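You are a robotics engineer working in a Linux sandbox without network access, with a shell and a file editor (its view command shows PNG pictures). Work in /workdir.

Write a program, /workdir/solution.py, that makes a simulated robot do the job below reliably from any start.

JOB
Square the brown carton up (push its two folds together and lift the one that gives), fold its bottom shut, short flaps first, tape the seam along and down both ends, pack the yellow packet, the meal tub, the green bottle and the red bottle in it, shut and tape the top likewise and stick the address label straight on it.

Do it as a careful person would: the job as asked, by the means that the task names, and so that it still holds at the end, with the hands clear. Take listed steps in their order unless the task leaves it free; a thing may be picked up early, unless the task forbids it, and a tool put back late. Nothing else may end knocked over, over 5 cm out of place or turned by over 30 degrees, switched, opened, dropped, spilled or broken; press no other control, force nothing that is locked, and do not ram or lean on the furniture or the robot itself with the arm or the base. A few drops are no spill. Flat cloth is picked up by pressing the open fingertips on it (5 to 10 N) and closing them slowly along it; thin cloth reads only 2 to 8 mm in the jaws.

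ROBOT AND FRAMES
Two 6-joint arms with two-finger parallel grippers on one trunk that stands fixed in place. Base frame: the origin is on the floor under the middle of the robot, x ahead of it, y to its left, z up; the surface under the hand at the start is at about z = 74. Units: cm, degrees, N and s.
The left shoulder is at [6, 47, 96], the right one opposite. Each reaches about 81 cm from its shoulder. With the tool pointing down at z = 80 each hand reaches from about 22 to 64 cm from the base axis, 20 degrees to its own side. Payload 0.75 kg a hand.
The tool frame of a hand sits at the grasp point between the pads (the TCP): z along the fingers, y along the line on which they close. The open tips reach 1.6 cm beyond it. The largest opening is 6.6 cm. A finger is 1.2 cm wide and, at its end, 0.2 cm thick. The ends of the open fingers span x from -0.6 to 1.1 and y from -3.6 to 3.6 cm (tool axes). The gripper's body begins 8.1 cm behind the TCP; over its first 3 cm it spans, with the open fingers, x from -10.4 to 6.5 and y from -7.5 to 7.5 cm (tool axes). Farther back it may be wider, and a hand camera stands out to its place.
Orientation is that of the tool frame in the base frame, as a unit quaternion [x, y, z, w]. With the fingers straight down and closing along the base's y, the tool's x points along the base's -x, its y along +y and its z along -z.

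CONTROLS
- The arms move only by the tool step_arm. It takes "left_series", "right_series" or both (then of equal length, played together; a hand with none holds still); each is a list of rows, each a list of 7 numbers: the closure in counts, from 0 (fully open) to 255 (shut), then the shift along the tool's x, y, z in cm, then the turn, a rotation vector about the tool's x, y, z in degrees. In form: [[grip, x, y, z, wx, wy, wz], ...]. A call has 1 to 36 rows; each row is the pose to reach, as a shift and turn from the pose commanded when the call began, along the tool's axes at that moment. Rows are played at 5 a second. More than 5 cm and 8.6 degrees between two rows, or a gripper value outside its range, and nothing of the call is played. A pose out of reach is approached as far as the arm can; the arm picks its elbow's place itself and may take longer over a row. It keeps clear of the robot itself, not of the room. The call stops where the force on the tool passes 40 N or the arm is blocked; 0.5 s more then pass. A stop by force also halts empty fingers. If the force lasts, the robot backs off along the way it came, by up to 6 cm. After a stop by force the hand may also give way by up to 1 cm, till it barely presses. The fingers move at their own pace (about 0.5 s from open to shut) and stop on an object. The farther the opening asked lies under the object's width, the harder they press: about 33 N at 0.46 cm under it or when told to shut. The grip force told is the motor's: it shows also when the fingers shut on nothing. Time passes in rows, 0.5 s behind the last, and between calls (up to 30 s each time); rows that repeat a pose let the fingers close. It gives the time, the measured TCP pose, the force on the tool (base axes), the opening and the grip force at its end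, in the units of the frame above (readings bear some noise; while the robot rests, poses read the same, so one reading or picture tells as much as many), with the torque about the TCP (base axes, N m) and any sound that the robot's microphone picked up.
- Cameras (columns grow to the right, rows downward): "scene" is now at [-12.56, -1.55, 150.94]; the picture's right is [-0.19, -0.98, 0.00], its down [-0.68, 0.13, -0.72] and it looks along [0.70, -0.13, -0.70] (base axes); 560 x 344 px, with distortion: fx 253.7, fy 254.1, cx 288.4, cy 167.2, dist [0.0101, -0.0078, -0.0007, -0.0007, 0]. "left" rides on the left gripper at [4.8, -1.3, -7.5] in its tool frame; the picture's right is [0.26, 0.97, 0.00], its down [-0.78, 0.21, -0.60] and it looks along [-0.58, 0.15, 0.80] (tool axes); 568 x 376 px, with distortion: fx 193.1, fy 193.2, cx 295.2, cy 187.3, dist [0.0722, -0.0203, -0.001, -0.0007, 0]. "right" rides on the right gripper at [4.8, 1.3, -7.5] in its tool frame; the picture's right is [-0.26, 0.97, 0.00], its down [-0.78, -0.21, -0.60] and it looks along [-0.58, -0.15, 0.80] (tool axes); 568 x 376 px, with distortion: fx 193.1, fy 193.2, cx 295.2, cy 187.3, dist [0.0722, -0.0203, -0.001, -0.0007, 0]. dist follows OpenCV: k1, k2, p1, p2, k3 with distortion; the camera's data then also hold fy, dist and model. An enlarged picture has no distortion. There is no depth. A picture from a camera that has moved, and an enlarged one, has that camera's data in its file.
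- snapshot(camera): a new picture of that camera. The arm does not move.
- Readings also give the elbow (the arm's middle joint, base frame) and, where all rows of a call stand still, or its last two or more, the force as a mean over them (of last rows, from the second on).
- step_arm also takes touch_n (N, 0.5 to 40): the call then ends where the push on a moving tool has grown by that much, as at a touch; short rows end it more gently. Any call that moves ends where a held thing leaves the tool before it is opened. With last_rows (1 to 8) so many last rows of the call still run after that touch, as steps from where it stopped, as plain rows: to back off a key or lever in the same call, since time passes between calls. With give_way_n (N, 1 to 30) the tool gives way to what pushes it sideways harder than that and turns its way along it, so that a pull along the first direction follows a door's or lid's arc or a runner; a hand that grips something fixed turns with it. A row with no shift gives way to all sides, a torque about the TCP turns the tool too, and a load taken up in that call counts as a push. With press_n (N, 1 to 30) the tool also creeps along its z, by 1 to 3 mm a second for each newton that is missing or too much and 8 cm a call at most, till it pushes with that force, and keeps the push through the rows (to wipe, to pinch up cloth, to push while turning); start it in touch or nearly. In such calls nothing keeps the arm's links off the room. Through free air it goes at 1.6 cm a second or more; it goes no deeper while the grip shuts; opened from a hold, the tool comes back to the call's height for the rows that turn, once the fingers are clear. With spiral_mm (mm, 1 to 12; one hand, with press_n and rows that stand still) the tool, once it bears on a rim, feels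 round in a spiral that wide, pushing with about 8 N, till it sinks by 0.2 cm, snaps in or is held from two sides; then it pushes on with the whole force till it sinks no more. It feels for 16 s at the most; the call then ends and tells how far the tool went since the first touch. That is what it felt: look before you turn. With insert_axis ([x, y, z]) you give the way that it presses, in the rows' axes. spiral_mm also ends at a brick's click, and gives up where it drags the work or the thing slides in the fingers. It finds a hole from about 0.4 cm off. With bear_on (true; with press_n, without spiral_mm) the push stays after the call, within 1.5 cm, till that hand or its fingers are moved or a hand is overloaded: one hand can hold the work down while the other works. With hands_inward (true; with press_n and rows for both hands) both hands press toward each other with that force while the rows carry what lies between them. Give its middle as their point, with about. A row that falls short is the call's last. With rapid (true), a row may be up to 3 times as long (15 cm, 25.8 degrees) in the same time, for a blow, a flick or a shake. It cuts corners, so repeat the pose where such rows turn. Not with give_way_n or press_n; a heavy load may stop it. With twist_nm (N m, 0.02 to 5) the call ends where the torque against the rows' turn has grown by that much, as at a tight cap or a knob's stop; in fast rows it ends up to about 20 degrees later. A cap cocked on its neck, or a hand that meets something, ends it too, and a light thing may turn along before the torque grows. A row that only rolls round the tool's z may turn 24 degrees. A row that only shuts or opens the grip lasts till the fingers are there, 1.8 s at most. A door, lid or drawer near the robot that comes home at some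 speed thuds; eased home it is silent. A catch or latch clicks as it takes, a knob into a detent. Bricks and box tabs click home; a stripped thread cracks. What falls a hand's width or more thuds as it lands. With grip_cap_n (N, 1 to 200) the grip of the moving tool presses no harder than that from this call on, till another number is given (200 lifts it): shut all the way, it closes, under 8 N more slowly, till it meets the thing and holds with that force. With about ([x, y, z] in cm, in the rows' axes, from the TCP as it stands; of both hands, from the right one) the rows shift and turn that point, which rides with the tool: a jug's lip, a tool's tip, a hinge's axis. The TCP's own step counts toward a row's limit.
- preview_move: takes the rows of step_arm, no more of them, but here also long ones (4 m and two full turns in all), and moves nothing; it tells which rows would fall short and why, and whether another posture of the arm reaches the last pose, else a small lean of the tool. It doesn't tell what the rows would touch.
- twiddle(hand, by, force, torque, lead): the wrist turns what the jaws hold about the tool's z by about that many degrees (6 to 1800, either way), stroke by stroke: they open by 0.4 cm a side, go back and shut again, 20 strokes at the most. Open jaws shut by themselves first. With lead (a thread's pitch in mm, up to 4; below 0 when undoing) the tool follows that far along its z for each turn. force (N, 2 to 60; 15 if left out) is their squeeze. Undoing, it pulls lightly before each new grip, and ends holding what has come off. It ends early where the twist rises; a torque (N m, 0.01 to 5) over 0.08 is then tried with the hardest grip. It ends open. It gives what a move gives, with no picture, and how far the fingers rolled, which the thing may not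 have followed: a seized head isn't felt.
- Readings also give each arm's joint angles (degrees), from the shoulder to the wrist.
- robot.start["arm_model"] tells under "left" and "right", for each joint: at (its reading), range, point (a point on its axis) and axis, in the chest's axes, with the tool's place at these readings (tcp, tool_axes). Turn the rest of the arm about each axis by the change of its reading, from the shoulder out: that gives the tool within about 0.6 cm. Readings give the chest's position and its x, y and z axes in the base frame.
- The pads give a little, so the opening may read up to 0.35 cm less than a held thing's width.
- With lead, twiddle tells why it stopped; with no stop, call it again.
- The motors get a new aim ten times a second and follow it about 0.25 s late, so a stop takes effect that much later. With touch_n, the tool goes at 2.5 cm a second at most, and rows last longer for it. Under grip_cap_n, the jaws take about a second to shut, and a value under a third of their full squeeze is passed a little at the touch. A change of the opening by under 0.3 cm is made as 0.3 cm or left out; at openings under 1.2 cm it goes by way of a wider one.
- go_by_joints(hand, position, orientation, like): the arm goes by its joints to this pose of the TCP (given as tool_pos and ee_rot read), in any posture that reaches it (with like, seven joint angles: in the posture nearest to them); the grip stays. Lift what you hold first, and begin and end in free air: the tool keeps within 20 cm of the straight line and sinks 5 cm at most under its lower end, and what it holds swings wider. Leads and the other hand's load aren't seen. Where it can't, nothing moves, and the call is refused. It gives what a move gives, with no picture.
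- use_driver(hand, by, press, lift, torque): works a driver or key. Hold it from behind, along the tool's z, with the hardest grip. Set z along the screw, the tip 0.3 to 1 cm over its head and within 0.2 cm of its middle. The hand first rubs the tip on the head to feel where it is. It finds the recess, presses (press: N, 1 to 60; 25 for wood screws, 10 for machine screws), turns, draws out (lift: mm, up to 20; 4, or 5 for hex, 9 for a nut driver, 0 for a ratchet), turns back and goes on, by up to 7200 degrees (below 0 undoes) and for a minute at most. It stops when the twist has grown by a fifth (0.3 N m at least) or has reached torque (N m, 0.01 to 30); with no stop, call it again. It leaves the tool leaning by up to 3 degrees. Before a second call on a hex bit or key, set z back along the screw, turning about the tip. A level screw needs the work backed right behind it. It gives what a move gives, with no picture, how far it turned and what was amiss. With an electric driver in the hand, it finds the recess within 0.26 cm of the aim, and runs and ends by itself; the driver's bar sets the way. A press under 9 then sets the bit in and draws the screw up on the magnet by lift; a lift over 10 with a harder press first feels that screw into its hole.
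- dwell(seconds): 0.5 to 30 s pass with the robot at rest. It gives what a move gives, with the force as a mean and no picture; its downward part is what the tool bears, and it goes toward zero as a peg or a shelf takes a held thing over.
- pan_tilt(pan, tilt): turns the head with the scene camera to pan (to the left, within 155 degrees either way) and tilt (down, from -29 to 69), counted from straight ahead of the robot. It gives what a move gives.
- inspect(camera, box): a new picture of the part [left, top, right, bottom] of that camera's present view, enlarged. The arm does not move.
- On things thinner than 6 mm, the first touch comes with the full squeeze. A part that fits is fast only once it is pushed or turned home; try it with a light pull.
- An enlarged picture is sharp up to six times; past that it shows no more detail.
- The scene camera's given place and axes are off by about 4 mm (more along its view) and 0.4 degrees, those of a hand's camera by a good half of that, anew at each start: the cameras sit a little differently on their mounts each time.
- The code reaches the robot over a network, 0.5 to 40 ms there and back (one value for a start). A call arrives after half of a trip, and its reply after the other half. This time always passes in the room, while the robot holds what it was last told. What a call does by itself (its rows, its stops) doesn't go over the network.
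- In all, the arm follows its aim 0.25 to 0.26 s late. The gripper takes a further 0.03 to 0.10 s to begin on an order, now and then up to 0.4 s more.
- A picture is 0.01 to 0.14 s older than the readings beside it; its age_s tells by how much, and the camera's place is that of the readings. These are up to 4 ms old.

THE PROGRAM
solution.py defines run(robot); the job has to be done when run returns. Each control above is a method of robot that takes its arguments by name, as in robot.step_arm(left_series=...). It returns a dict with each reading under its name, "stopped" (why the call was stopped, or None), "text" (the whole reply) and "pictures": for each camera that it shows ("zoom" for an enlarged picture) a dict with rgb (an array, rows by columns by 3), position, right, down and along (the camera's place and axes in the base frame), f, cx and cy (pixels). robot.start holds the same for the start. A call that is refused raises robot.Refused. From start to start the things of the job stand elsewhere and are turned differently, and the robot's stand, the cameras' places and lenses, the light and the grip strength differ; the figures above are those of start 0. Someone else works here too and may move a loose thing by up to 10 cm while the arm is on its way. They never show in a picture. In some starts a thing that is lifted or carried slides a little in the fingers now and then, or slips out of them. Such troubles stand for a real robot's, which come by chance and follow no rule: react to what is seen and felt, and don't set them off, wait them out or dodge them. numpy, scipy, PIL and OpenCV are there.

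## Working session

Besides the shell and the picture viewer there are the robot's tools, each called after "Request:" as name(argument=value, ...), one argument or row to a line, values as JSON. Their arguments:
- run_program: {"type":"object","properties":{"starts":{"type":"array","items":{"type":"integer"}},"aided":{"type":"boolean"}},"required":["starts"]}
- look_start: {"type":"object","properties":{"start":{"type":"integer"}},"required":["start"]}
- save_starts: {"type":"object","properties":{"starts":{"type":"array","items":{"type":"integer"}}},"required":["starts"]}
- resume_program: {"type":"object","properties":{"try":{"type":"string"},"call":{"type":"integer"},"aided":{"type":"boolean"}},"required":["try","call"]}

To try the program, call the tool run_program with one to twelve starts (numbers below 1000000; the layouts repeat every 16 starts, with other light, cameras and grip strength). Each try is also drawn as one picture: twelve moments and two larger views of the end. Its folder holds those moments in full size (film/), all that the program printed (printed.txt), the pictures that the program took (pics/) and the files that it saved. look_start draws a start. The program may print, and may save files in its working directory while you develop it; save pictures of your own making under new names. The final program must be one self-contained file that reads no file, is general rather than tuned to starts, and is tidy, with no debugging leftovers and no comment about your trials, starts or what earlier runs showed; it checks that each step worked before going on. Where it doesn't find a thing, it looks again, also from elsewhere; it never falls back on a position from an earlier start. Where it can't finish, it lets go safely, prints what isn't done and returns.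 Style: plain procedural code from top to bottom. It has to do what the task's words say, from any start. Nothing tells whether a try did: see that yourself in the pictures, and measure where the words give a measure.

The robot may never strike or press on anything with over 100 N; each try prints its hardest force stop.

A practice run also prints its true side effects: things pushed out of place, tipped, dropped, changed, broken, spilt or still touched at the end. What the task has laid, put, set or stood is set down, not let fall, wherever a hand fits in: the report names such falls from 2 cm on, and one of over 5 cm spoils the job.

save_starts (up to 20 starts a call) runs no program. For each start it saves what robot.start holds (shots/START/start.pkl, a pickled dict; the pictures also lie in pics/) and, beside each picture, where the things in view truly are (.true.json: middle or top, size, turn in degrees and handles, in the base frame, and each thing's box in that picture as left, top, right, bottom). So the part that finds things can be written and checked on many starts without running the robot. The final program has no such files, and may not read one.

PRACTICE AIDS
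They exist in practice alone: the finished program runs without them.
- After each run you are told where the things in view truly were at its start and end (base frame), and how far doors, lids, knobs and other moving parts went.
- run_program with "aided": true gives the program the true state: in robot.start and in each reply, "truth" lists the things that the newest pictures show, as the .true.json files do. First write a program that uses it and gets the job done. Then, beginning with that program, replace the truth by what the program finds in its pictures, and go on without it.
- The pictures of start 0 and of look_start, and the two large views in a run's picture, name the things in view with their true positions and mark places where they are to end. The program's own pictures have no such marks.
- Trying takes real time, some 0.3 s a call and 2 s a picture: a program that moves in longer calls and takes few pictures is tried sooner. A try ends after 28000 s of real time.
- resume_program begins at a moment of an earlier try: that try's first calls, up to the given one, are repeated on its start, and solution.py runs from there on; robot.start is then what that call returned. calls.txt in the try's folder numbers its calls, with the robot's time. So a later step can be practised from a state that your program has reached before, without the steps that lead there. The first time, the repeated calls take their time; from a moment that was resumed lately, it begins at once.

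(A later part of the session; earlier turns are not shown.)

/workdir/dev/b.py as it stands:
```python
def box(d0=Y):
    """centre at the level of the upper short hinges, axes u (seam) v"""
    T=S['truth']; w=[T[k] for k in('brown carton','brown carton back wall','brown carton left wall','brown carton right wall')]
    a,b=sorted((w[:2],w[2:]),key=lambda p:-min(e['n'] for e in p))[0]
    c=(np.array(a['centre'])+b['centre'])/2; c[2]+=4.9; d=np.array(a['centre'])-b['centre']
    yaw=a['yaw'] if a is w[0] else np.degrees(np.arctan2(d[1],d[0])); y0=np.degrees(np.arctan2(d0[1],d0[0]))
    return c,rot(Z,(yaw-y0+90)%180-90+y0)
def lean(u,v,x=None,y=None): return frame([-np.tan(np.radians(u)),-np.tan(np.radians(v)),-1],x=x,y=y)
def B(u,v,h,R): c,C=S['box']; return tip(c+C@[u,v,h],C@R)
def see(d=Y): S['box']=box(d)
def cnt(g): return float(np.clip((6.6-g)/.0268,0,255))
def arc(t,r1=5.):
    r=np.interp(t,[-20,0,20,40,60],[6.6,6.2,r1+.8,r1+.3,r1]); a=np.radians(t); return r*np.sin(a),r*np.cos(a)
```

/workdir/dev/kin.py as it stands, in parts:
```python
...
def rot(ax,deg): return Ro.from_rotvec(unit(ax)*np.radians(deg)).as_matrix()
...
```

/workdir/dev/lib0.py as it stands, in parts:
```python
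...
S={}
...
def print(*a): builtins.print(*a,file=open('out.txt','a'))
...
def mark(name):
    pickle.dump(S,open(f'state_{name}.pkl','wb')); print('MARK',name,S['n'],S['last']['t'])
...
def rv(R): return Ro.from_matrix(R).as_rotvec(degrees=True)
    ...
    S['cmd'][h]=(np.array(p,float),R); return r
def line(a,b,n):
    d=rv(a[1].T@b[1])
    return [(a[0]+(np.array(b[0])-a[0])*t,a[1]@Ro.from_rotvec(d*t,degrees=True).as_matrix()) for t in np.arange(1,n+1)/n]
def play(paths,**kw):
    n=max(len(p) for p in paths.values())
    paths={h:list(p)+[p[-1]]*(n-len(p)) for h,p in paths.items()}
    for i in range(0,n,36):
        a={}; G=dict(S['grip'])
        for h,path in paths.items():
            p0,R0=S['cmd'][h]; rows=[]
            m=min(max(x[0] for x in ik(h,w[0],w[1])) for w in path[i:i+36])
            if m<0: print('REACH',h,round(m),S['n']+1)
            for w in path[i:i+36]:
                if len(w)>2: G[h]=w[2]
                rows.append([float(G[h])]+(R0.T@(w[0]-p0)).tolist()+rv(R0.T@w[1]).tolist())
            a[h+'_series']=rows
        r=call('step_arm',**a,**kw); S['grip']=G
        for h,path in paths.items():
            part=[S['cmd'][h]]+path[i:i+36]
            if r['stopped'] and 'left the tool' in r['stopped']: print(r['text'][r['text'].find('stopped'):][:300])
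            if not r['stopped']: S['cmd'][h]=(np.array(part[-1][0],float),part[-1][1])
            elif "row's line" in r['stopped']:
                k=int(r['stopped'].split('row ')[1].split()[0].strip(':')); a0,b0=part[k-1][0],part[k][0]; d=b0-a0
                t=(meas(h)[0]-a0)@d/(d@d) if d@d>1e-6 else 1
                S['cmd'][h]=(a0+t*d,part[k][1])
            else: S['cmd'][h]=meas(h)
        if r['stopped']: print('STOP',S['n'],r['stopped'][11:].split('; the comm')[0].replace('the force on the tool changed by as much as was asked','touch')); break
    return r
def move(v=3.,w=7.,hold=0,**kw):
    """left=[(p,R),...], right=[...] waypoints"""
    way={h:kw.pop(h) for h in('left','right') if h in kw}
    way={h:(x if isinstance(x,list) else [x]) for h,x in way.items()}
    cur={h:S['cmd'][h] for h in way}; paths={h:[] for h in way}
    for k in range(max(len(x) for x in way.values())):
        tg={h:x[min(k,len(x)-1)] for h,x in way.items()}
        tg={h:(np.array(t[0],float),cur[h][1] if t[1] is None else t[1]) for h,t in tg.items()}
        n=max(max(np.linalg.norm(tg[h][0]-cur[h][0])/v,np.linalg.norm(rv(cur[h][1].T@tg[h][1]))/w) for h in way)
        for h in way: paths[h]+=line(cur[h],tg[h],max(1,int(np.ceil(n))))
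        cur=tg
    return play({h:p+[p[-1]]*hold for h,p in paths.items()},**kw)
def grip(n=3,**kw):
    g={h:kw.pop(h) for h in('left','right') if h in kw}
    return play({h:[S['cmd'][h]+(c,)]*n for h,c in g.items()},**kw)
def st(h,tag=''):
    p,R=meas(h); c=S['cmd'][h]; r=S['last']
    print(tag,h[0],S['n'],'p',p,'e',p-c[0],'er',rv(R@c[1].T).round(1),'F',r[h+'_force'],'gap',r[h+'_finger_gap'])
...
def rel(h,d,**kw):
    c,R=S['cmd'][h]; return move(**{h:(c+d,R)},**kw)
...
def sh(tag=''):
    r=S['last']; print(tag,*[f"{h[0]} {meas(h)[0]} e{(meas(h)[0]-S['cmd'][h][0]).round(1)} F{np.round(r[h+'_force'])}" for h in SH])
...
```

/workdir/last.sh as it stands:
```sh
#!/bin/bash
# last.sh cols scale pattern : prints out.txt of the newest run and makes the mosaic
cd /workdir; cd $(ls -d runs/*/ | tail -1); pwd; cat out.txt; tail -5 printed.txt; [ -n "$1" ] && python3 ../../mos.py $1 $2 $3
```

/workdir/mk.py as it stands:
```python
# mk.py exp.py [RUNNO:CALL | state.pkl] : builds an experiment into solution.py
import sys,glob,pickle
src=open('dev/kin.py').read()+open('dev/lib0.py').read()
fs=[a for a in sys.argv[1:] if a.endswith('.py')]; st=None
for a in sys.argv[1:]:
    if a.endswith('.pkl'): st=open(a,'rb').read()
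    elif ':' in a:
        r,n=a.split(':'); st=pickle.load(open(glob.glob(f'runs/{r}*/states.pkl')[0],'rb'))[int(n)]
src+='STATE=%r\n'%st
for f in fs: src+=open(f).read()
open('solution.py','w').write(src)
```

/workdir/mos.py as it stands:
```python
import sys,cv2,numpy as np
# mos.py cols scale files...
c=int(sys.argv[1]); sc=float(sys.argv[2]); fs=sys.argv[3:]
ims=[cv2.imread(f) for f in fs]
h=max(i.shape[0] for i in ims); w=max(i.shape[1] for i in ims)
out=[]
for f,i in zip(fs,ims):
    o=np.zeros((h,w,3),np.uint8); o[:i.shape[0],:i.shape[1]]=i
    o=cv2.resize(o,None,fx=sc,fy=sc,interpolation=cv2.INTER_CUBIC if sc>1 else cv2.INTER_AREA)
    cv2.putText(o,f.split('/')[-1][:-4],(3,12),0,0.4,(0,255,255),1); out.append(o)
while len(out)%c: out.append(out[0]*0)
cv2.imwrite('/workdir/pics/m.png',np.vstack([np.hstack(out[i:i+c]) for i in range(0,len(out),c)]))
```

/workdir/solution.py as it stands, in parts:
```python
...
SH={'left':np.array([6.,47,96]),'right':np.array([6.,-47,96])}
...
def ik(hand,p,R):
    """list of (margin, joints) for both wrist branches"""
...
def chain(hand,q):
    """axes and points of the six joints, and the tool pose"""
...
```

Request:
resume_program(
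  try="020_start6",
  call=46,
  aided=true,
)

```text
start 6: the program ran to its end; ended at 130 s after 26 calls; force stops 0; side effects: order left top is still touched; picture: runs/039_start6/film.png
truly, at the start (base frame, cm): brown carton middle [50.0, -4.0, 74.2], turned -90.0 degrees; yellow packet middle [54.6, 31.7, 75.7], turned -180.0 degrees; brown carton inside top [45.3, -4.0, 81.8], turned -90.0 degrees; meal tub middle [49.8, 24.4, 76.2], turned 177.0 degrees; green bottle middle [33.6, 21.8, 78.2], turned -9.0 degrees; red bottle middle [49.0, 13.8, 78.2], turned 50.0 degrees; address label middle [61.0, 17.0, 81.5], turned -90.0 degrees; brown carton left bottom flap middle [41.3, -0.5, 74.8], turned to 0.0 degrees (shut 90.0, open 0.0); brown carton front bottom flap middle [40.9, -4.0, 74.2], turned to 0.0 degrees (shut 90.0, open 0.0); brown carton back bottom flap middle [40.9, -19.0, 75.1], turned to 0.0 degrees (shut 90.0, open 0.0); brown carton left wall middle [50.0, -0.5, 74.8], turned to 2.0 degrees (shut 90.0, open 0.0); label feeder middle [63.6, 17.0, 77.7], turned -90.0 degrees; brown carton back wall middle [50.0, -19.0, 75.1], turned to 178.0 degrees (shut 90.0, open 0.0); brown carton left top flap middle [58.7, -0.5, 74.8], turned to 0.0 degrees (shut 90.0, open 0.0)
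truly, at the end (base frame, cm): brown carton middle [48.0, -5.6, 74.2], turned -92.0 degrees; yellow packet middle [54.6, 31.7, 75.7], turned -180.0 degrees; meal tub middle [49.8, 24.4, 76.2], turned 177.0 degrees; green bottle middle [33.6, 21.8, 78.2], turned -9.0 degrees; red bottle middle [49.2, 14.1, 78.2], turned 50.0 degrees; address label middle [61.0, 17.0, 81.5], turned -90.0 degrees; brown carton left top flap middle [57.0, 3.9, 81.8], turned to 0.6 degrees (shut 90.0, open 0.0); brown carton left wall middle [48.3, 4.2, 81.8], turned to 79.4 degrees (shut 90.0, open 0.0); brown carton back top flap middle [57.0, -8.6, 89.3], turned to 0.0 degrees (shut 90.0, open 0.0); brown carton back wall middle [47.9, -8.4, 89.3], turned to 100.6 degrees (shut 90.0, open 0.0); brown carton left bottom flap middle [39.5, 4.5, 81.8], turned to 0.0 degrees (shut 90.0, open 0.0); brown carton front top flap middle [57.1, -5.9, 74.3], turned to 1.2 degrees (shut 90.0, open 0.0); label feeder middle [63.6, 17.0, 77.7], turned -90.0 degrees; brown carton right wall middle [47.6, -18.2, 81.7], turned to 79.4 degrees (shut 90.0, open 0.0); brown carton back bottom flap middle [38.8, -8.1, 89.3], turned to 0.0 degrees (shut 90.0, open 0.0); brown carton right top flap middle [56.3, -18.4, 81.7], turned to 0.1 degrees (shut 90.0, open 0.0)
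truly, parts that move: brown carton left bottom flap turns from 90 (shut) to 0 (open) degrees: 0 at the start, 0 to 0 on the way, 0 at the end; brown carton front bottom flap turns from 90 (shut) to 0 (open) degrees: 0 at the start, 0 to 1.1 on the way, 1.1 at the end; brown carton back bottom flap turns from 90 (shut) to 0 (open) degrees: 0 at the start, 0 to 0 on the way, 0 at the end; brown carton left wall turns from 90 (shut) to 0 (open) degrees: 2 at the start, 2 to 85.7 on the way, 79.4 at the end; brown carton back wall turns from 90 (shut) to 0 (open) degrees: 178 at the start, 94.3 to 178 on the way, 100.6 at the end; brown carton left top flap turns from 90 (shut) to 0 (open) degrees: 0 at the start, 0 to 0.6 on the way, 0.6 at the end; brown carton right wall turns from 90 (shut) to 0 (open) degrees: 85.7 at the start, 79.4 to 85.7 on the way, 79.4 at the end; brown carton back top flap turns from 90 (shut) to 0 (open) degrees: 0 at the start, 0 to 0 on the way, 0 at the end
```

```bash
cd /workdir && ./last.sh 2 0.9 'a?.png'
```

```text
/workdir/runs/039_start6
 54 bb=0 bt=0 bw=94 fb=1 lb=0 lt=0 lw=85 rb=0 rt=0 rw=85 ton [48.0, -5.6, 74.2] y-92 t0
MARK up 54 101.0
 56 bb=0 bt=0 bw=94 lb=0 lt=0 lw=85 rb=0 rt=0 rw=85 ton [48.0, -5.6, 74.2] y-92 t0
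REACH left -15 57
20 57 bb=0 bt=0 bw=94 lb=0 lt=0 lw=85 rb=0 rt=0 rw=85 ton [48.0, -5.6, 74.2] y-92 t0
 l [55.69  6.19 93.32] e[-0.9  2.6  0.6] F[-2.  1.  1.] r [ 48.88 -19.47  93.18] e[-2.9 -6.3  1.3] F[-3. -3.  2.]
REACH left -17 58
60 58 bb=0 bt=0 bw=94 lb=0 lt=0 lw=85 rb=0 rt=0 rw=85 ton [48.0, -5.6, 74.2] y-92 t0
 l [55.34  5.08 91.58] e[-1.2  3.3  1.4] F[-3.  2.  2.] r [ 48.9  -19.46  93.2 ] e[-2.9 -6.3  1.3] F[-3. -3.  1.]
REACH left -17 59
100 59 bb=0 bt=0 bw=98 lb=0 lt=0 lw=81 rb=0 rt=0 rw=81 ton [48.0, -5.6, 74.2] y-92 t0
 l [55.21  4.72 87.39] e[-1.3  3.4 -0.1] F[16. -9. -1.] r [ 48.94 -19.47  93.21] e[-2.8 -6.3  1.3] F[-2. -3.  1.]
REACH left -18 60
pinched 60 bb=0 bt=0 bw=100 lb=0 lt=0 lw=79 rb=0 rt=0 rw=79 ton [48.0, -5.6, 74.2] y-92 t0
 l 60 p [54.45  4.23 87.38] e [-1.26  3.48 -0.07] er [ 2.9  3.3 -0.3] F [17.4, -11.5, -1.1] gap 0.0
MARK held 63 115.6
25 66 bb=0 bt=0 bw=100 ft=1 lb=0 lt=0 lw=79 rb=0 rw=79 ton [48.0, -5.6, 74.2] y-92 t0
 r 66 p [ 47.47 -22.19  99.99] e [-1.16 -2.96  6.62] er [ 58.4 -15.5 -67.4] F [-6.5, -1.1, -1.6] gap 6.58
70 67 bb=0 bt=0 bw=100 ft=1 lb=0 lt=0 lw=79 rt=0 rw=79 ton [48.0, -5.6, 74.2] y-92 t0
 r 67 p [ 51.35 -20.39  99.85] e [ 2.63 -3.46  9.92] er [ 58.2 -15.6 -67.3] F [-5.3, -3.3, -0.9] gap 6.58
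115 68 bb=0 bt=0 bw=100 ft=1 lb=0 lt=0 lw=79 rt=0 rw=79 ton [48.0, -5.6, 74.2] y-92 t0
 r 68 p [ 53.96 -18.98  97.62] e [ 5.25 -1.88 11.51] er [ 57.9 -15.9 -67.7] F [-6.4, -4.2, 0.3] gap 6.58
ob 69 bb=0 bt=0 bw=100 ft=1 lb=0 lt=0 lw=79 rt=0 rw=79 ton [48.0, -5.6, 74.2] y-92 t0
 r 69 p [ 55.74 -17.73  96.53] e [ 7.02 -1.   12.81] er [ 57.7 -15.4 -68. ] F [-7.4, -2.1, 1.8] gap 3.26
rel 72 bb=0 bt=0 bw=100 ft=1 lb=0 lt=0 lw=79 rt=0 rw=79 ton [48.0, -5.6, 74.2] y-92 t0
MARK ob 72 130.4
real 58
```

View /workdir/pics/m.png

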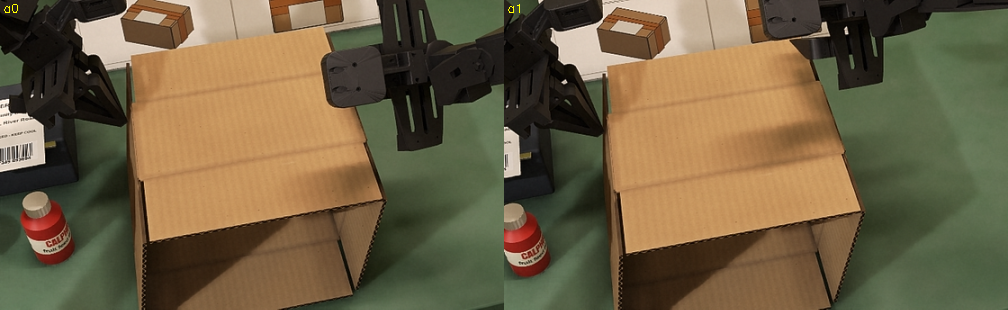

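```bash
cd /workdir && python3 -c "
import pickle
for run in ('039','037'):
  L=pickle.load(open(f'runs/{run}_start6/log.pkl','rb'))
  for n,name,kw,r in L[:9]:
    print(n,r['right_joint angles'],r['right_tool_pos'],r['right_finger_gap'])
L=pickle.load(open(f'runs/039_start6/log.pkl','rb'))
t=L[2][3]['text']; print(t[t.find('right_elbow'):][:900])
t=L[5][3]['text']; print(t[t.find('right_elbow'):][:900])
"; cat dev/off.py
```

```text
47 [14.6, 13.1, 0.0, 89.3, 30.8, 72.6, -83.1] [46.33, -26.43, 100.15] 6.58
48 [14.6, 13.1, 0.0, 89.3, 30.8, 72.4, -83.3] [46.42, -26.41, 100.17] 3.98
49 [36.2, -22.5, 0.0, 140.2, -39.7, 5.6, -28.2] [37.01, -25.86, 101.49] 3.98
50 [34.9, 7.7, 0.0, 125.0, -169.3, 10.6, 100.2] [46.45, -19.62, 93.89] 3.98
51 [34.9, 7.7, 0.0, 125.0, -169.3, 10.8, 100.2] [46.51, -19.6, 93.96] 0.0
52 [34.0, 7.4, 0.0, 122.4, -174.8, 3.7, 106.9] [46.68, -19.74, 94.09] 0.0
53 [33.0, 11.5, 0.0, 119.0, -172.5, 4.9, 104.4] [48.74, -19.48, 93.08] 0.0
54 [33.0, 11.5, 0.0, 119.0, -172.3, 4.9, 104.1] [48.78, -19.47, 93.11] 0.0
55 [33.0, 11.5, 0.0, 118.9, -172.1, 5.0, 103.9] [48.85, -19.47, 93.16] 0.0
47 [14.6, 13.1, 0.0, 89.3, 30.8, 72.6, -83.1] [46.33, -26.43, 100.15] 6.58
48 [14.6, 13.1, 0.0, 89.3, 30.8, 72.4, -83.3] [46.42, -26.41, 100.17] 3.98
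49 [82.5, 39.9, 0.0, 106.2, -96.4, 86.6, 56.1] [31.24, -6.87, 90.54] 3.98
50 [66.2, 43.8, 0.0, 96.7, -108.7, 75.6, 52.9] [43.77, -6.7, 90.46] 3.98
51 [66.2, 44.1, 0.0, 96.6, -108.8, 75.7, 52.8] [43.77, -6.68, 90.29] 0.27
52 [46.0, 19.6, 0.0, 85.8, -0.2, 75.3, 96.3] [36.87, -15.16, 94.31] 0.27
53 [46.4, 19.6, 0.0, 89.2, -0.3, 70.2, 96.4] [36.75, -14.89, 92.63] 0.27
54 [46.4, 19.6, 0.0, 89.1, -0.3, 70.7, 96.4] [36.61, -15.0, 92.63] 5.06
55 [51.3, 4.6, 0.0, 91.6, -12.5, 66.6, 105.8] [36.66, -15.06, 103.52] 5.06
right_elbow: [1.19, -50.49, 126.02]
right hand out of reach, approached as far as the arm can: row 8 (row 8: the arm can't take that pose from this posture; short by 0.5 cm and 3.0 degrees)
right joints allow a turn about the tool's z of: [210.0, -160.0]
chest position: [-0.01, -0.0, 96.0]
chest axes: [[1.0, 0.0, 0.0], [0.0, 1.0, 0.0], [0.0, 0.0, 1.0]]
head pan, tilt: [-15.0, 48.0]
stops so far: 1, the hardest at 40 N
right_elbow: [14.08, -41.6, 125.0]
right hand out of reach, approached as far as the arm can: row 1 (row 1: joint 4 at its end (1 is at the shoulder); short by 0.9 cm and 3.0 degrees)
right joints allow a turn about the tool's z of: [80.0, -280.0]
chest position: [-0.01, -0.0, 96.0]
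chest axes: [[1.0, 0.0, 0.0], [0.0, 1.0, 0.0], [0.0, 0.0, 1.0]]
head pan, tilt: [-15.0, 48.0]
stops so far: 1, the hardest at 40 N
import sys,glob; sys.path.insert(0,'/workdir/dev')
STATE=None
exec(open('/workdir/dev/kin.py').read()); exec(open('/workdir/dev/lib0.py').read()); print=builtins.print
from scipy.optimize import least_squares
from scipy.ndimage import map_coordinates
def ld(f): return pickle.load(open(f,'rb'))
def samp(im,uv): return map_coordinates(im,[uv[...,1],uv[...,0]],order=1,mode='nearest')
def shifted(p,x):
    R=Ro.from_rotvec(x[3:],degrees=True).as_matrix()
    return dict(p,position=p['position']+x[:3],right=R@p['right'],down=R@p['down'],along=R@p['along'])
def ray(p,uv):
    uv=np.array(uv,float)
    if 'dist' in p:
        K=np.array([[p['f'],0,p['cx']],[0,p['fy'],p['cy']],[0,0,1]])
        xy=cv2.undistortPoints(uv.reshape(-1,1,2),K,np.array(p['dist'],float)).reshape(uv.shape)
    else: xy=(uv-[p['cx'],p['cy']])/p['f']
    return xy[...,:1]*p['right']+xy[...,1:]*p['down']+p['along']
def onz(p,uv,z):
    d=ray(p,uv); return p['position']+d*((z-p['position'][2])/d[...,2:])
import json
def ldpic(f):
    p={k:(np.array(v) if isinstance(v,list) else v) for k,v in json.load(open(f[:-4]+'.json')).items()}
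    p['rgb']=cv2.imread(f)[...,::-1]; return p
def rect(p,c,yaw,z,xr,yr,k=20):
    U,V=np.meshgrid(np.arange(xr[0],xr[1],1/k),np.arange(yr[1],yr[0],-1/k))
    a=np.radians(yaw); G=np.stack([c[0]+U*np.cos(a)-V*np.sin(a),c[1]+U*np.sin(a)+V*np.cos(a),U*0+z],-1)
    uv=(proj(p,G)-.5).astype('f4'); im=cv2.remap(p['rgb'],uv[...,0],uv[...,1],cv2.INTER_CUBIC)[...,::-1].copy()
    for x in range(int(xr[0]),int(xr[1])+1):
        for y in range(int(yr[0]),int(yr[1])+1):
            q=(int((x-xr[0])*k),int((yr[1]-y)*k))
            cv2.circle(im,q,2 if x%5==0 and y%5==0 else 0,(255,255,255),-1)
            if x%5==0 and y%5==0: cv2.putText(im,f'{x},{y}',(q[0]+3,q[1]-3),0,.35,(255,255,255),1)
    return im
```

```bash
cd /workdir && python3 - <<'E'
s=open('dev/lib0.py').read()
s=s.replace("""def line(a,b,n):
    d=rv(a[1].T@b[1])
""","""def wrist(h,a,b):
    qa,qb=ik(h,*a[:2])[0][1],ik(h,*b[:2])[0][1]
    if qa is None or qb is None or abs(qa-qb)[4:].max()<45 or np.linalg.norm(rv(a[1].T@b[1]))<30: return None
    return qa,qb
def turn(h,a,b):
    w=wrist(h,a,b)
    if w is None: return np.linalg.norm(rv(a[1].T@b[1]))
    Rs=[chain(h,w[0]+(w[1]-w[0])*t)[3] for t in np.linspace(0,1,11)]
    return 10*max(np.linalg.norm(rv(A.T@B_)) for A,B_ in zip(Rs,Rs[1:]))
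def line(a,b,n,h=None):
    d=rv(a[1].T@b[1]); w=h and wrist(h,a,b)
    if w: return [(a[0]+(np.array(b[0])-a[0])*t,chain(h,w[0]+(w[1]-w[0])*t)[3]) for t in np.arange(1,n+1)/n]
""")
s=s.replace("np.linalg.norm(rv(cur[h][1].T@tg[h][1]))/w)","turn(h,cur[h],tg[h])/w)").replace("max(1,int(np.ceil(n))))","max(1,int(np.ceil(n))),h)")
s=s.replace("""            m=min(max(x[0] for x in ik(h,w[0],w[1])) for w in path[i:i+36])
            if m<0: print('REACH',h,round(m),S['n']+1)
""","""            m,q=min((ik(h,w[0],w[1])[0] for w in path[i:i+36]),key=lambda x:x[0] if x[1] is None else min(x[0],x[1][5]-15))
            if m<1 or q[5]<16: print('REACH',h,round(m),S['n']+1,q if q is None else q.round())
""")
open('dev/lib0.py','w').write(s)
s=open('dev/b.py').read()
s=s.replace("def see(d=Y): S['box']=box(d)","def see(d=Y): S['box']=box(d) if not S.get('dry') else S.get('nom') or S.get('box') or box(d)")
open('dev/b.py','w').write(s)
E
cat > dev/dry.py <<'E'
# kinematic dry run of solution.py: reach + hand-hand clearance + table clearance
import os,builtins; src=open('/workdir/solution.py').read(); os.makedirs('/tmp/dry',exist_ok=True); os.chdir('/tmp/dry')
exec(src)
from scipy.spatial import cKDTree
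def print(*a):
    if a and a[0] in('REACH','MARK'): builtins.print(*a)
def zoom(*a,**k): S['n']+=1
def snap(*a,**k): S['n']+=1
def hzoom(*a,**k): S['n']+=2
def tr(*a): pass
gun=tr
def bx(x,y,z): return np.stack(np.meshgrid(*[np.linspace(*r,int(abs(r[1]-r[0])/1.)+2) for r in(x,y,z)]),-1).reshape(-1,3)
def cloud(h,g):
    P=[bx((-3,3),(-6,6),(-10,-8.1)),bx((-10.4,-6),(-2.2,2.2),(-14,-10.5)),bx((-6,3),(-2.5,2.5),(-16,-12)),bx((-2.5,2.5),(-3,3),(-22,-10)),bx((4.5,6.5),(-2,2),(-9.5,-7.5))]
    for t in np.linspace(0,1,10):
        for s in(1,-1): P.append(bx((-.4-2.6*t,.9+2.1*t),(s*g/2,s*(g/2+.3+3.5*t)),(1.6-9*t,1.6-9*t)))
    return np.vstack(P)
class Fake:
    start={}
    def __getattr__(s,name):
        def f(**kw):
            r=dict(S['last']); P={}
            for h in SH:
                p,R=S['cmd'][h]; P[h]=[(p,R,S['grip'][h])]
                if name=='go_by_joints' and kw['hand']==h: P[h]=[(np.array(kw['position']),Ro.from_quat(kw['orientation']).as_matrix(),S['grip'][h])]
                if h+'_series' in kw:
                    P[h]+=[(p+R@w[1:4],R@Ro.from_rotvec(w[4:],degrees=True).as_matrix(),w[0]) for w in kw[h+'_series']]
                    for a,b in zip(P[h],P[h][1:]):
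                        if np.linalg.norm(a[0]-b[0])>5 or np.linalg.norm(rv(a[1].T@b[1]))>8.6: builtins.print('TOO LONG',h,S['n']+1)
                r[h+'_tool_pos']=P[h][-1][0]; r[h+'_ee_rot']=Ro.from_matrix(P[h][-1][1]).as_quat()
            d=zm=99
            for i in range(max(map(len,P.values()))-1,-1,-3):
                Q=[]
                for h in SH:
                    p,R,g=P[h][min(i,len(P[h])-1)]; Q.append(p+cloud(h,max(0,6.6-g*.0268))@R.T)
                d=min(d,cKDTree(Q[0]).query(Q[1],distance_upper_bound=5)[0].min()); zm=min(zm,np.vstack(Q)[:,2].min()-74)
            if d<2.5 or zm<.5: builtins.print('CLEAR',S['n']+1,'hands',round(d,1),'table',round(zm,1))
            return r
        return f
m0=main
def main(): S['dry']=1; m0()
run(Fake())
E
python3 mk.py dev/b.py dev/e22.py runs/020_start6/state_tube.pkl; python3 dev/dry.py
```

```text
MARK up 54 86.8
REACH left -15 57 None
REACH left -17 58 None
REACH left -17 59 None
REACH left -16 60 None
MARK held 63 86.8
MARK ob 72 86.8
```

```bash
cd /workdir && sed -i 's/U0=C@X$/U0=C@X; S["nom"]=(c,C)/' dev/e22.py && python3 mk.py dev/b.py dev/e22.py runs/020_start6/state_tube.pkl; python3 dev/dry.py
```

```text
MARK up 54 86.8
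MARK held 63 86.8
REACH right 0 65 [  25.   22.    0.   72.   -0.   81. -175.]
MARK ob 72 86.8
```

```bash
cd /workdir && sed -i 's/y=X/y=-X/g' dev/e22.py && python3 mk.py dev/b.py dev/e22.py runs/020_start6/state_tube.pkl; python3 dev/dry.py
```

```text
MARK up 54 86.8
MARK held 63 86.8
MARK ob 72 86.8
```

Request:
resume_program(
  try="020_start6",
  call=46,
  aided=true,
)

```text
start 6: the program ran to its end; ended at 144 s after 26 calls; force stops 0; side effects: order left is still touched; picture: runs/040_start6/film.png
truly, at the start (base frame, cm): brown carton middle [50.0, -4.0, 74.2], turned -90.0 degrees; yellow packet middle [54.6, 31.7, 75.7], turned -180.0 degrees; brown carton inside top [45.3, -4.0, 81.8], turned -90.0 degrees; meal tub middle [49.8, 24.4, 76.2], turned 177.0 degrees; green bottle middle [33.6, 21.8, 78.2], turned -9.0 degrees; red bottle middle [49.0, 13.8, 78.2], turned 50.0 degrees; address label middle [61.0, 17.0, 81.5], turned -90.0 degrees; brown carton left bottom flap middle [41.3, -0.5, 74.8], turned to 0.0 degrees (shut 90.0, open 0.0); brown carton front bottom flap middle [40.9, -4.0, 74.2], turned to 0.0 degrees (shut 90.0, open 0.0); brown carton back bottom flap middle [40.9, -19.0, 75.1], turned to 0.0 degrees (shut 90.0, open 0.0); brown carton left wall middle [50.0, -0.5, 74.8], turned to 2.0 degrees (shut 90.0, open 0.0); label feeder middle [63.6, 17.0, 77.7], turned -90.0 degrees; brown carton back wall middle [50.0, -19.0, 75.1], turned to 178.0 degrees (shut 90.0, open 0.0); brown carton left top flap middle [58.7, -0.5, 74.8], turned to 0.0 degrees (shut 90.0, open 0.0)
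truly, at the end (base frame, cm): brown carton middle [38.5, -13.8, 86.9], turned -56.0 degrees; yellow packet middle [54.6, 31.7, 75.7], turned -180.0 degrees; brown carton inside top [44.9, -9.4, 91.6], turned -56.0 degrees; meal tub middle [49.8, 24.4, 76.2], turned 177.0 degrees; green bottle middle [33.6, 21.8, 78.2], turned -9.0 degrees; red bottle middle [49.2, 14.1, 78.2], turned 50.0 degrees; address label middle [61.0, 17.0, 81.5], turned -90.0 degrees; brown carton left bottom flap middle [39.9, -3.6, 95.6], turned to 1.3 degrees (shut 90.0, open 0.0); brown carton left wall middle [39.9, -3.5, 86.9], turned to 62.5 degrees (shut 90.0, open 0.0); brown carton right bottom flap middle [52.4, -21.9, 95.6], turned to 1.4 degrees (shut 90.0, open 0.0); brown carton back bottom flap middle [53.8, -11.7, 96.0], turned to -1.4 degrees (shut 90.0, open 0.0); brown carton back wall middle [53.7, -11.7, 86.9], turned to 117.5 degrees (shut 90.0, open 0.0); brown carton left top flap middle [39.9, -3.5, 78.2], turned to -0.0 degrees (shut 90.0, open 0.0); brown carton front bottom flap middle [38.5, -13.8, 96.0], turned to -1.2 degrees (shut 90.0, open 0.0); brown carton back top flap middle [53.8, -11.7, 77.8], turned to -0.5 degrees (shut 90.0, open 0.0); brown carton right wall middle [52.4, -22.0, 86.9], turned to 62.5 degrees (shut 90.0, open 0.0)
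truly, parts that move: brown carton left bottom flap turns from 90 (shut) to 0 (open) degrees: 0 at the start, 0 to 1.7 on the way, 1.3 at the end; brown carton front bottom flap turns from 90 (shut) to 0 (open) degrees: 0 at the start, -2 to 1.1 on the way, -1.2 at the end; brown carton back bottom flap turns from 90 (shut) to 0 (open) degrees: 0 at the start, -3.3 to 1.8 on the way, -1.4 at the end; brown carton left wall turns from 90 (shut) to 0 (open) degrees: 2 at the start, 2 to 120.9 on the way, 62.5 at the end; brown carton back wall turns from 90 (shut) to 0 (open) degrees: 178 at the start, 59.1 to 178 on the way, 117.5 at the end; brown carton left top flap turns from 90 (shut) to 0 (open) degrees: 0 at the start, 0 to 0 on the way, -0 at the end; brown carton right wall turns from 90 (shut) to 0 (open) degrees: 85.7 at the start, 58 to 120.9 on the way, 62.5 at the end; brown carton back top flap turns from 90 (shut) to 0 (open) degrees: 0 at the start, -0.5 to 1.6 on the way, -0.5 at the end
```

```bash
cd /workdir && ./last.sh 2 0.9 'a?.png'
```

```text
/workdir/runs/040_start6
 54 bb=1 bt=0 bw=104 fb=1 lb=0 lw=75 rb=0 rt=0 rw=75 ton [34.9, -8.6, 87.5] y-71 t89
MARK up 54 108.9
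 56 bb=1 bt=0 bw=104 fb=1 lb=0 lw=75 rb=0 rt=0 rw=75 ton [34.9, -8.6, 87.5] y-71 t89
20 57 bb=1 bt=0 bw=104 fb=1 lb=1 lw=75 rb=0 rt=0 rw=75 ton [34.8, -8.6, 87.5] y-71 t89
 l [46.2   4.45 97.27] e[-0.9  0.1 -1.1] F[-8.  9. -2.] r [ 51.62 -12.02  94.02] e[-0.1  1.1  2.1] F[ 4.  5. 13.]
60 58 bb=1 bt=0 bw=93 fb=1 lb=1 lt=0 lw=87 rb=1 rw=87 ton [35.7, -12.1, 87.8] y-70 t90
 l [47.38  3.7  94.95] e[-0.3  1.1 -0.9] F[-8. 14.  4.] r [ 51.98 -12.52  94.13] e[0.2 0.6 2.2] F[ 3.  2. 13.]
100 59 bb=1 bt=0 bw=87 fb=1 lb=1 lt=0 lw=92 rb=1 rw=92 ton [36.7, -14.4, 87.2] y-71 t90
 l [47.83  2.7  93.58] e[-0.   0.5  0.4] F[ 2.  4. 11.] r [ 52.44 -13.39  93.76] e[ 0.7 -0.3  1.9] F[ 1.  1. 12.]
pinched 60 bb=0 bt=1 bw=59 fb=-1 lb=1 lt=0 lw=120 rb=7 rw=120 ton [42.0, -21.9, 86.9] y-76 t90
 l 60 p [49.19 -0.43 93.1 ] e [0.76 1.44 0.3 ] er [1.6 1.3 0.6] F [1.5, 8.1, 13.7] gap 1.74
MARK held 63 124.6
25 66 bb=1 bt=0 bw=95 fb=-1 lb=1 lt=0 lw=84 rb=2 rw=84 ton [39.7, -19.2, 86.9] y-60 t90
 r 66 p [ 55.71 -29.33  97.94] e [ 0.14 -0.44 -0.62] er [-0.   0.6 -0.2] F [13.1, 2.6, 2.6] gap 6.58
70 67 bb=-1 bw=109 fb=-1 lb=1 lt=0 lw=71 rb=10 rt=0 rw=71 ton [38.4, -15.4, 86.9] y-60 t90
 r 67 p [ 55.08 -27.85  95.44] e [ 0.62 -0.97  0.31] er [ 0.2 -0.6 -1.1] F [8.3, -0.1, 5.5] gap 6.54
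115 68 bb=-1 bw=121 fb=-1 lb=1 lt=0 lw=58 rb=7 rt=0 rw=58 ton [38.3, -12.4, 86.9] y-58 t90
 r 68 p [ 54.98 -27.6   92.21] e [ 0.44 -0.57  0.91] er [ 0.3 -0.9 -1.2] F [2.0, -1.2, 3.6] gap 6.56
ob 69 bb=-3 bw=122 fb=-1 lb=1 lt=0 lw=58 rb=10 rt=0 rw=58 ton [38.4, -12.4, 86.9] y-58 t90
 r 69 p [ 55.31 -26.59  91.77] e [0.95 0.11 2.85] er [ 2.6 -3.3 -1.2] F [2.3, -1.2, 17.7] gap 3.36
rel 72 bb=-1 bt=0 bw=117 fb=-1 lb=1 lt=0 lw=62 rb=1 rw=62 ton [38.5, -13.8, 86.9] y-56 t90
MARK ob 72 143.6
real 98
```

View /workdir/pics/m.png

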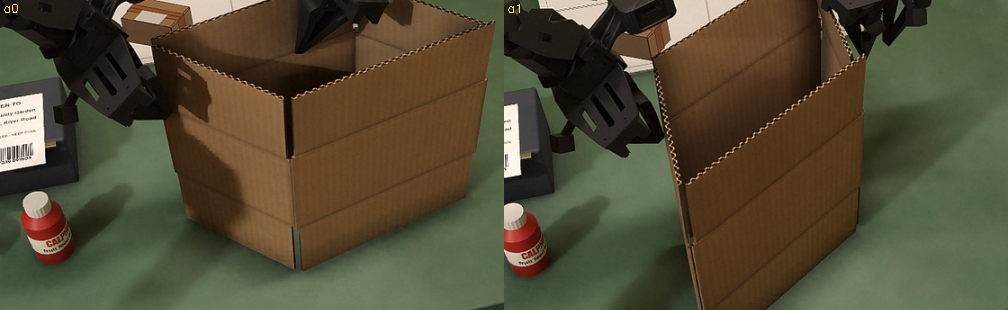

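```bash
cd /workdir
cat >> dev/b.py <<'E'
def about(pose,P,ax,deg):
    c,C=S['box']; P=c+C@P; Q=rot(C@ax,deg); return P+Q@(pose[0]-P),Q@pose[1]
def back(pose,d): return pose[0]-d*pose[1][:,2],pose[1]
E
cat > dev/e24.py <<'E'
def main():
    U0=-Y; S['nom']=(np.array([42.6,-10.7,91.8]),rot(Z,-90))
    move(left=([36,20,108],lean(0,40,Y)),right=([42,-26,106],lean(-15,0,-X))); grip(left=0,right=100); see(U0)
    RP=lean(0,-15,-Y)
    for e,y0,y1 in((1,-17,-17),(-1,-17,-11)):
        move(right=B(11*e,2.5,11,RP)); move(right=B(11*e,2.5,4.8,RP),v=1.5,hold=1); grip(right=255); st('right')
        S['nom']=S['box']=(np.array([42,y0,91.8]),rot(Z,-90))
        if e>0: move(right=B(11*e,2.5,4.8,RP),v=1.5,hold=1)
        g=S['cmd']['right']; see(U0); tr('g')
        for a in(0,20):
            play({'right':[about(g,[11*e,0,0],-e*Y,t) for t in range(a+4,a+21,4)]}); tr(a+20); st('right')
        if e<0: rel('right',[0,6,0],v=1.5); S['nom']=(np.array([42,y1,91.8]),rot(Z,-90)); zoom([44,-8,88],25,'a0')
        grip(right=130); move(right=back(S['cmd']['right'],7)); tr('rel'); see(U0)
    mark('broken'); grip(right=0)
    E={'left':-1,'right':1}
    def N(h,t,v=7.,dh=0): e=E[h]; d,z=arc(t,4.5); return B(e*(11-d),-e*v,z+dh,lean(45*e,0,e*X))
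    move(**{h:N(h,-20,dh=4) for h in SH}); move(**{h:N(h,-10) for h in SH})
    for a in(-10,40):
        play({h:[N(h,t) for t in range(a+5,a+51,5)] for h in SH}); tr(a+50); sh()
    see(U0)
    play({h:[N(h,90,7+.5*t)+(255*t,) for t in np.linspace(.1,1,8)]+[N(h,90,7.5)]*2 for h in SH}); tr('pinched'); sh(); zoom([44,-8,88],25,'a1'); mark('pin')
    g={h:S['cmd'][h] for h in SH}
    for a in(0,20,40):
        play({h:[about(g[h],[0,-7.5*E[h],.4],-E[h]*X,t) for t in range(a+4,a+21,4)] for h in SH}); tr(a+20); sh()
    zoom([44,-8,88],25,'a2'); grip(left=200,right=200)
    move(**{h:back(S['cmd'][h],10) for h in SH},v=1.5); tr('rel'); zoom([44,-8,88],25,'a3'); mark('half')
E
python3 mk.py dev/b.py dev/e24.py 022:62; python3 dev/dry.py
```

```text
MARK broken 81 115.8
MARK pin 88 115.8
REACH left 34 90 [  47.   36.    0.   79.   48.   12. -103.]
REACH left 17 91 [  48.   36.    0.   83.   98.    4. -158.]
REACH left -1 93 [  50.   37.    0.   88. -176.   13.  109.]
REACH left -2 94 [  50.   24.    0.  105. -177.   18.  109.]
MARK half 95 115.8
```

```bash
cd /workdir && sed -i 's/lean(45\*e,0,e\*X)/lean(45 if e>0 else -30,0,e*X)/' dev/e24.py; python3 mk.py dev/b.py dev/e24.py 022:62; python3 dev/dry.py
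```

```text
MARK broken 81 115.8
REACH left -13 85 None
REACH left -14 86 None
REACH left -15 87 None
MARK pin 88 115.8
MARK half 95 115.8
```

Request:
resume_program(
  try="022_start6",
  call=62,
  aided=true,
)

```text
start 6: the program ran to its end; ended at 164 s after 33 calls; force stops 0; side effects: order back bottom is still touched; order right bottom is still touched; order front bottom is still touched; picture: runs/041_start6/film.png
truly, at the start (base frame, cm): brown carton middle [50.0, -4.0, 74.2], turned -90.0 degrees; yellow packet middle [54.6, 31.7, 75.7], turned -180.0 degrees; brown carton inside top [45.3, -4.0, 81.8], turned -90.0 degrees; meal tub middle [49.8, 24.4, 76.2], turned 177.0 degrees; green bottle middle [33.6, 21.8, 78.2], turned -9.0 degrees; red bottle middle [49.0, 13.8, 78.2], turned 50.0 degrees; address label middle [61.0, 17.0, 81.5], turned -90.0 degrees; brown carton left bottom flap middle [41.3, -0.5, 74.8], turned to 0.0 degrees (shut 90.0, open 0.0); brown carton front bottom flap middle [40.9, -4.0, 74.2], turned to 0.0 degrees (shut 90.0, open 0.0); brown carton back bottom flap middle [40.9, -19.0, 75.1], turned to 0.0 degrees (shut 90.0, open 0.0); brown carton left wall middle [50.0, -0.5, 74.8], turned to 2.0 degrees (shut 90.0, open 0.0); label feeder middle [63.6, 17.0, 77.7], turned -90.0 degrees; brown carton back wall middle [50.0, -19.0, 75.1], turned to 178.0 degrees (shut 90.0, open 0.0); brown carton left top flap middle [58.7, -0.5, 74.8], turned to 0.0 degrees (shut 90.0, open 0.0)
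truly, at the end (base frame, cm): brown carton middle [32.9, -12.5, 86.9], turned -69.0 degrees; meal tub middle [49.8, 24.4, 76.2], turned 177.0 degrees; green bottle middle [33.6, 21.8, 78.2], turned -9.0 degrees; red bottle middle [49.2, 14.1, 78.2], turned 50.0 degrees; address label middle [61.0, 17.0, 81.5], turned -90.0 degrees; brown carton back bottom flap middle [45.0, -7.9, 95.2], turned to 38.0 degrees (shut 90.0, open 0.0); brown carton right bottom flap middle [42.7, -16.6, 92.1], turned to 86.2 degrees (shut 90.0, open 0.0); brown carton left bottom flap middle [37.4, -2.9, 92.1], turned to 86.2 degrees (shut 90.0, open 0.0); brown carton front bottom flap middle [35.1, -11.6, 95.2], turned to 39.2 degrees (shut 90.0, open 0.0); brown carton back wall middle [47.2, -7.1, 86.9], turned to 90.4 degrees (shut 90.0, open 0.0); brown carton right wall middle [44.1, -20.2, 86.9], turned to 89.5 degrees (shut 90.0, open 0.0); brown carton left wall middle [36.0, 0.7, 86.9], turned to 89.6 degrees (shut 90.0, open 0.0); brown carton back top flap middle [47.2, -7.1, 77.8], turned to 0.2 degrees (shut 90.0, open 0.0); brown carton left top flap middle [36.0, 0.7, 78.2], turned to -0.0 degrees (shut 90.0, open 0.0); brown carton front top flap middle [32.7, -12.6, 77.8], turned to -3.0 degrees (shut 90.0, open 0.0); label feeder middle [63.6, 17.0, 77.7], turned -90.0 degrees
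truly, parts that move: brown carton left bottom flap turns from 90 (shut) to 0 (open) degrees: 0 at the start, -0.3 to 107.6 on the way, 86.2 at the end; brown carton front bottom flap turns from 90 (shut) to 0 (open) degrees: 0 at the start, -6.1 to 39.2 on the way, 39.2 at the end; brown carton back bottom flap turns from 90 (shut) to 0 (open) degrees: 0 at the start, -7.2 to 44 on the way, 38 at the end; brown carton left wall turns from 90 (shut) to 0 (open) degrees: 2 at the start, 2 to 89.6 on the way, 89.6 at the end; brown carton back wall turns from 90 (shut) to 0 (open) degrees: 178 at the start, 90.4 to 178 on the way, 90.4 at the end; brown carton left top flap turns from 90 (shut) to 0 (open) degrees: 0 at the start, 0 to 0 on the way, -0 at the end; brown carton right bottom flap turns from 90 (shut) to 0 (open) degrees: 0.1 at the start, -0.7 to 91 on the way, 86.2 at the end; brown carton right wall turns from 90 (shut) to 0 (open) degrees: 82.3 at the start, 82.2 to 89.5 on the way, 89.5 at the end
```

```bash
cd /workdir && ./last.sh 2 0.9 'a?.png'
```

```text
/workdir/runs/041_start6
 r 67 p [ 44.63 -21.85  98.74] e [ 0.09 -0.08  0.53] er [ 0.5 -0.5 -0.5] F [0.3, 0.3, 3.4] gap 0.26
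g 68 bb=0 bt=0 bw=96 fb=1 ft=1 lb=0 lt=0 lw=83 rb=8 rw=83 ton [33.3, -14.7, 88.7] y-84 t89
20 69 bb=0 bt=0 bw=96 fb=1 ft=1 lb=0 lt=0 lw=83 rb=15 rw=83 ton [32.9, -16.7, 87.0] y-84 t89
 r 69 p [ 43.79 -26.4   98.84] e [-0.36 -0.1   0.08] er [ 0.7  0.  -0.4] F [-5.8, -4.0, -1.6] gap 0.27
40 70 bb=-1 bt=0 bw=96 fb=1 ft=1 lb=0 lt=0 lw=83 rb=32 rw=83 ton [32.8, -17.3, 87.2] y-83 t88
 r 70 p [ 43.63 -24.56  98.75] e [-0.33 -0.04  0.05] er [ 0.9  0.2 -0.1] F [-5.0, -5.2, -1.0] gap 0.29
rel 72 bb=-1 bt=0 bw=94 fb=1 ft=1 lb=0 lw=85 rb=12 rw=85 ton [32.4, -14.8, 86.9] y-86 t90
 r 75 p [41.76 -3.77 97.25] e [ 0.16 -0.06 -0.96] er [-1.2  0.1  0. ] F [9.3, 12.2, 2.3] gap 0.26
g 75 bb=-1 bt=0 bw=93 fb=1 ft=0 lb=0 lt=0 lw=86 rb=12 ton [32.8, -15.0, 86.9] y-84 t90
20 76 bb=-1 bt=0 bw=93 fb=1 lb=17 lt=0 lw=86 rb=12 rw=86 ton [32.7, -15.1, 87.1] y-83 t90
 r 76 p [41.68 -5.46 97.2 ] e [-0.15  0.42 -0.52] er [-0.9 -0.2  0.2] F [6.1, 7.7, 1.7] gap 0.26
40 77 bb=-1 bt=0 bw=93 fb=0 lb=37 lt=0 lw=86 rb=12 rw=86 ton [32.9, -15.9, 87.1] y-82 t91
 r 77 p [41.94 -7.45 96.18] e [-0.09  0.29 -0.34] er [-0.5 -0.3  0.7] F [6.7, 6.2, 0.4] gap 0.26
rel 81 bb=-1 bw=96 fb=0 ft=0 lb=16 lt=0 lw=83 rb=12 rw=83 ton [33.2, -11.0, 86.9] y-86 t90
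MARK broken 81 144.9
40 85 bb=-1 bw=97 fb=-2 lb=34 lt=0 lw=82 rb=30 rt=0 rw=82 ton [33.5, -11.0, 86.9] y-86 t90
 l [46.81 -1.89 96.76] e[-0.5  0.3 -0.2] F[-10.  13.   3.] r [ 35.14 -20.96  97.74] e[ 0.6 -0.4  1. ] F[ 1. -3.  7.]
90 86 bb=-7 bw=95 fb=-6 lb=65 lt=0 lw=84 rb=67 rt=0 rw=84 ton [34.1, -11.2, 86.9] y-87 t90
 l [47.66 -3.32 95.15] e[0.3 0.3 1.8] F[ 4.  1. 16.] r [ 35.61 -19.22  95.27] e[ 1.2 -0.1  2.2] F[ 1. -5. 18.]
REACH left -11 87 None
pinched 87 bb=-1 bt=2 bw=92 fb=-1 lb=105 lt=0 lw=87 rb=87 rw=87 ton [33.9, -11.5, 86.9] y-88 t90
 l [47.6  -4.   93.29] e[-1.3  0.  -0. ] F[-7.  8.  6.] r [ 35.28 -19.09  94.03] e[0.6 0.2 0.9] F[-1.  0.  4.]
MARK pin 88 156.6
20 89 bb=11 bt=4 bw=92 fb=11 lb=103 lt=0 lw=88 rb=84 rw=88 ton [34.5, -11.9, 86.9] y-84 t90
 l [48.47 -3.2  93.04] e[-0.1  0.9 -0.2] F[10. -5.  9.] r [ 35.62 -19.31  93.84] e[0.6 0.  0.8] F[-9. -4.  8.]
40 90 bb=31 bt=3 bw=92 fb=31 lb=107 lt=0 lw=87 rb=89 rw=87 ton [34.3, -12.1, 86.9] y-84 t90
 l [47.61 -3.6  93.08] e[-0.6  0.5  0. ] F[ 3. -2.  9.] r [ 36.13 -19.54  93.75] e[ 0.8 -0.2  0.9] F[-4. -4.  8.]
60 91 bb=44 bw=92 fb=36 lb=106 lt=0 lw=87 rb=91 rt=0 rw=87 ton [35.7, -12.0, 86.7] y-82 t86
 l [47.59 -3.64 94.52] e[-0.4  0.4  1.8] F[ 4.  1. 28.] r [ 37.5  -19.47  94.18] e[ 2.  -0.2  1.5] F[-6. -1. 13.]
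stopped in row 5 (left hand): the held thing left the tool; the commanded pose is now the measured one
stopped in row 5 (left hand): the held thing left the tool; the commanded pose is now the measured one
STOP 94 row 5 (left hand): the held thing left the tool
rel 94 bb=38 bt=0 bw=90 fb=39 lb=86 lt=0 lw=89 rb=86 rw=89 ton [32.9, -12.5, 86.9] y-69 t90
MARK half 95 164.4
real 88
```

View /workdir/pics/m.png

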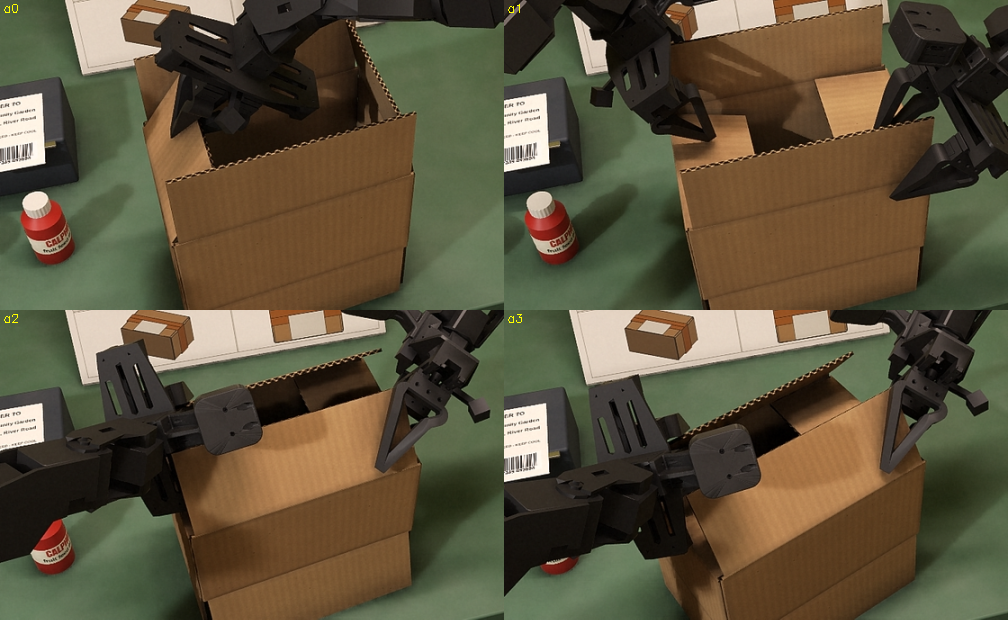

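```bash
cd /workdir
cat > dev/e25.py <<'E'
def main():
    U0=-Y; S['nom']=(np.array([40,-9.8,91.8]),rot(Z,-69))
    grip(left=150,right=150)
    move(**{h:back(S['cmd'][h],7) for h in SH},v=1.5); tr('rel'); see(U0)
    grip(left=0,right=255)
    RH=lean(-35,15,-X); RR=lean(30,-30,Y)
    def L(t,dh=0): d,h=arc(t,5.5); return dict(left=B(-4,7.5-d-2.9,h+.4+dh,RH),right=B(4,-7.5+d,h+.4+dh,RR))
    move(left=B(-14,4,13,RH),right=B(12,-6,13,RR)); move(**L(-5,5)); move(**L(-5)); tr()
    for a in(-5,30,65):
        play({h:[L(t)[h] for t in range(a+5,a+36,5)] for h in SH}); tr(a+35); sh()
    zoom([44,-8,88],25,'a0')
E
python3 mk.py dev/b.py dev/e25.py 041:94; python3 dev/dry.py
```

```text
REACH right -1 98 [ 23. -12.   0. 112.  32.  54. 176.]
REACH right -5 99 [ 27. -12.   0. 113.  31.  51. 180.]
REACH right 1 100 [  39.  -10.    0.  122.   30.   35. -174.]
REACH right -3 101 [  37.   -3.    0.  117.   32.   35. -178.]
REACH right -5 102 [  37.   -1.    0.  116.   34.   34. -180.]
REACH right 1 103 [ 36.   4.   0. 116.  38.  31. 174.]
```

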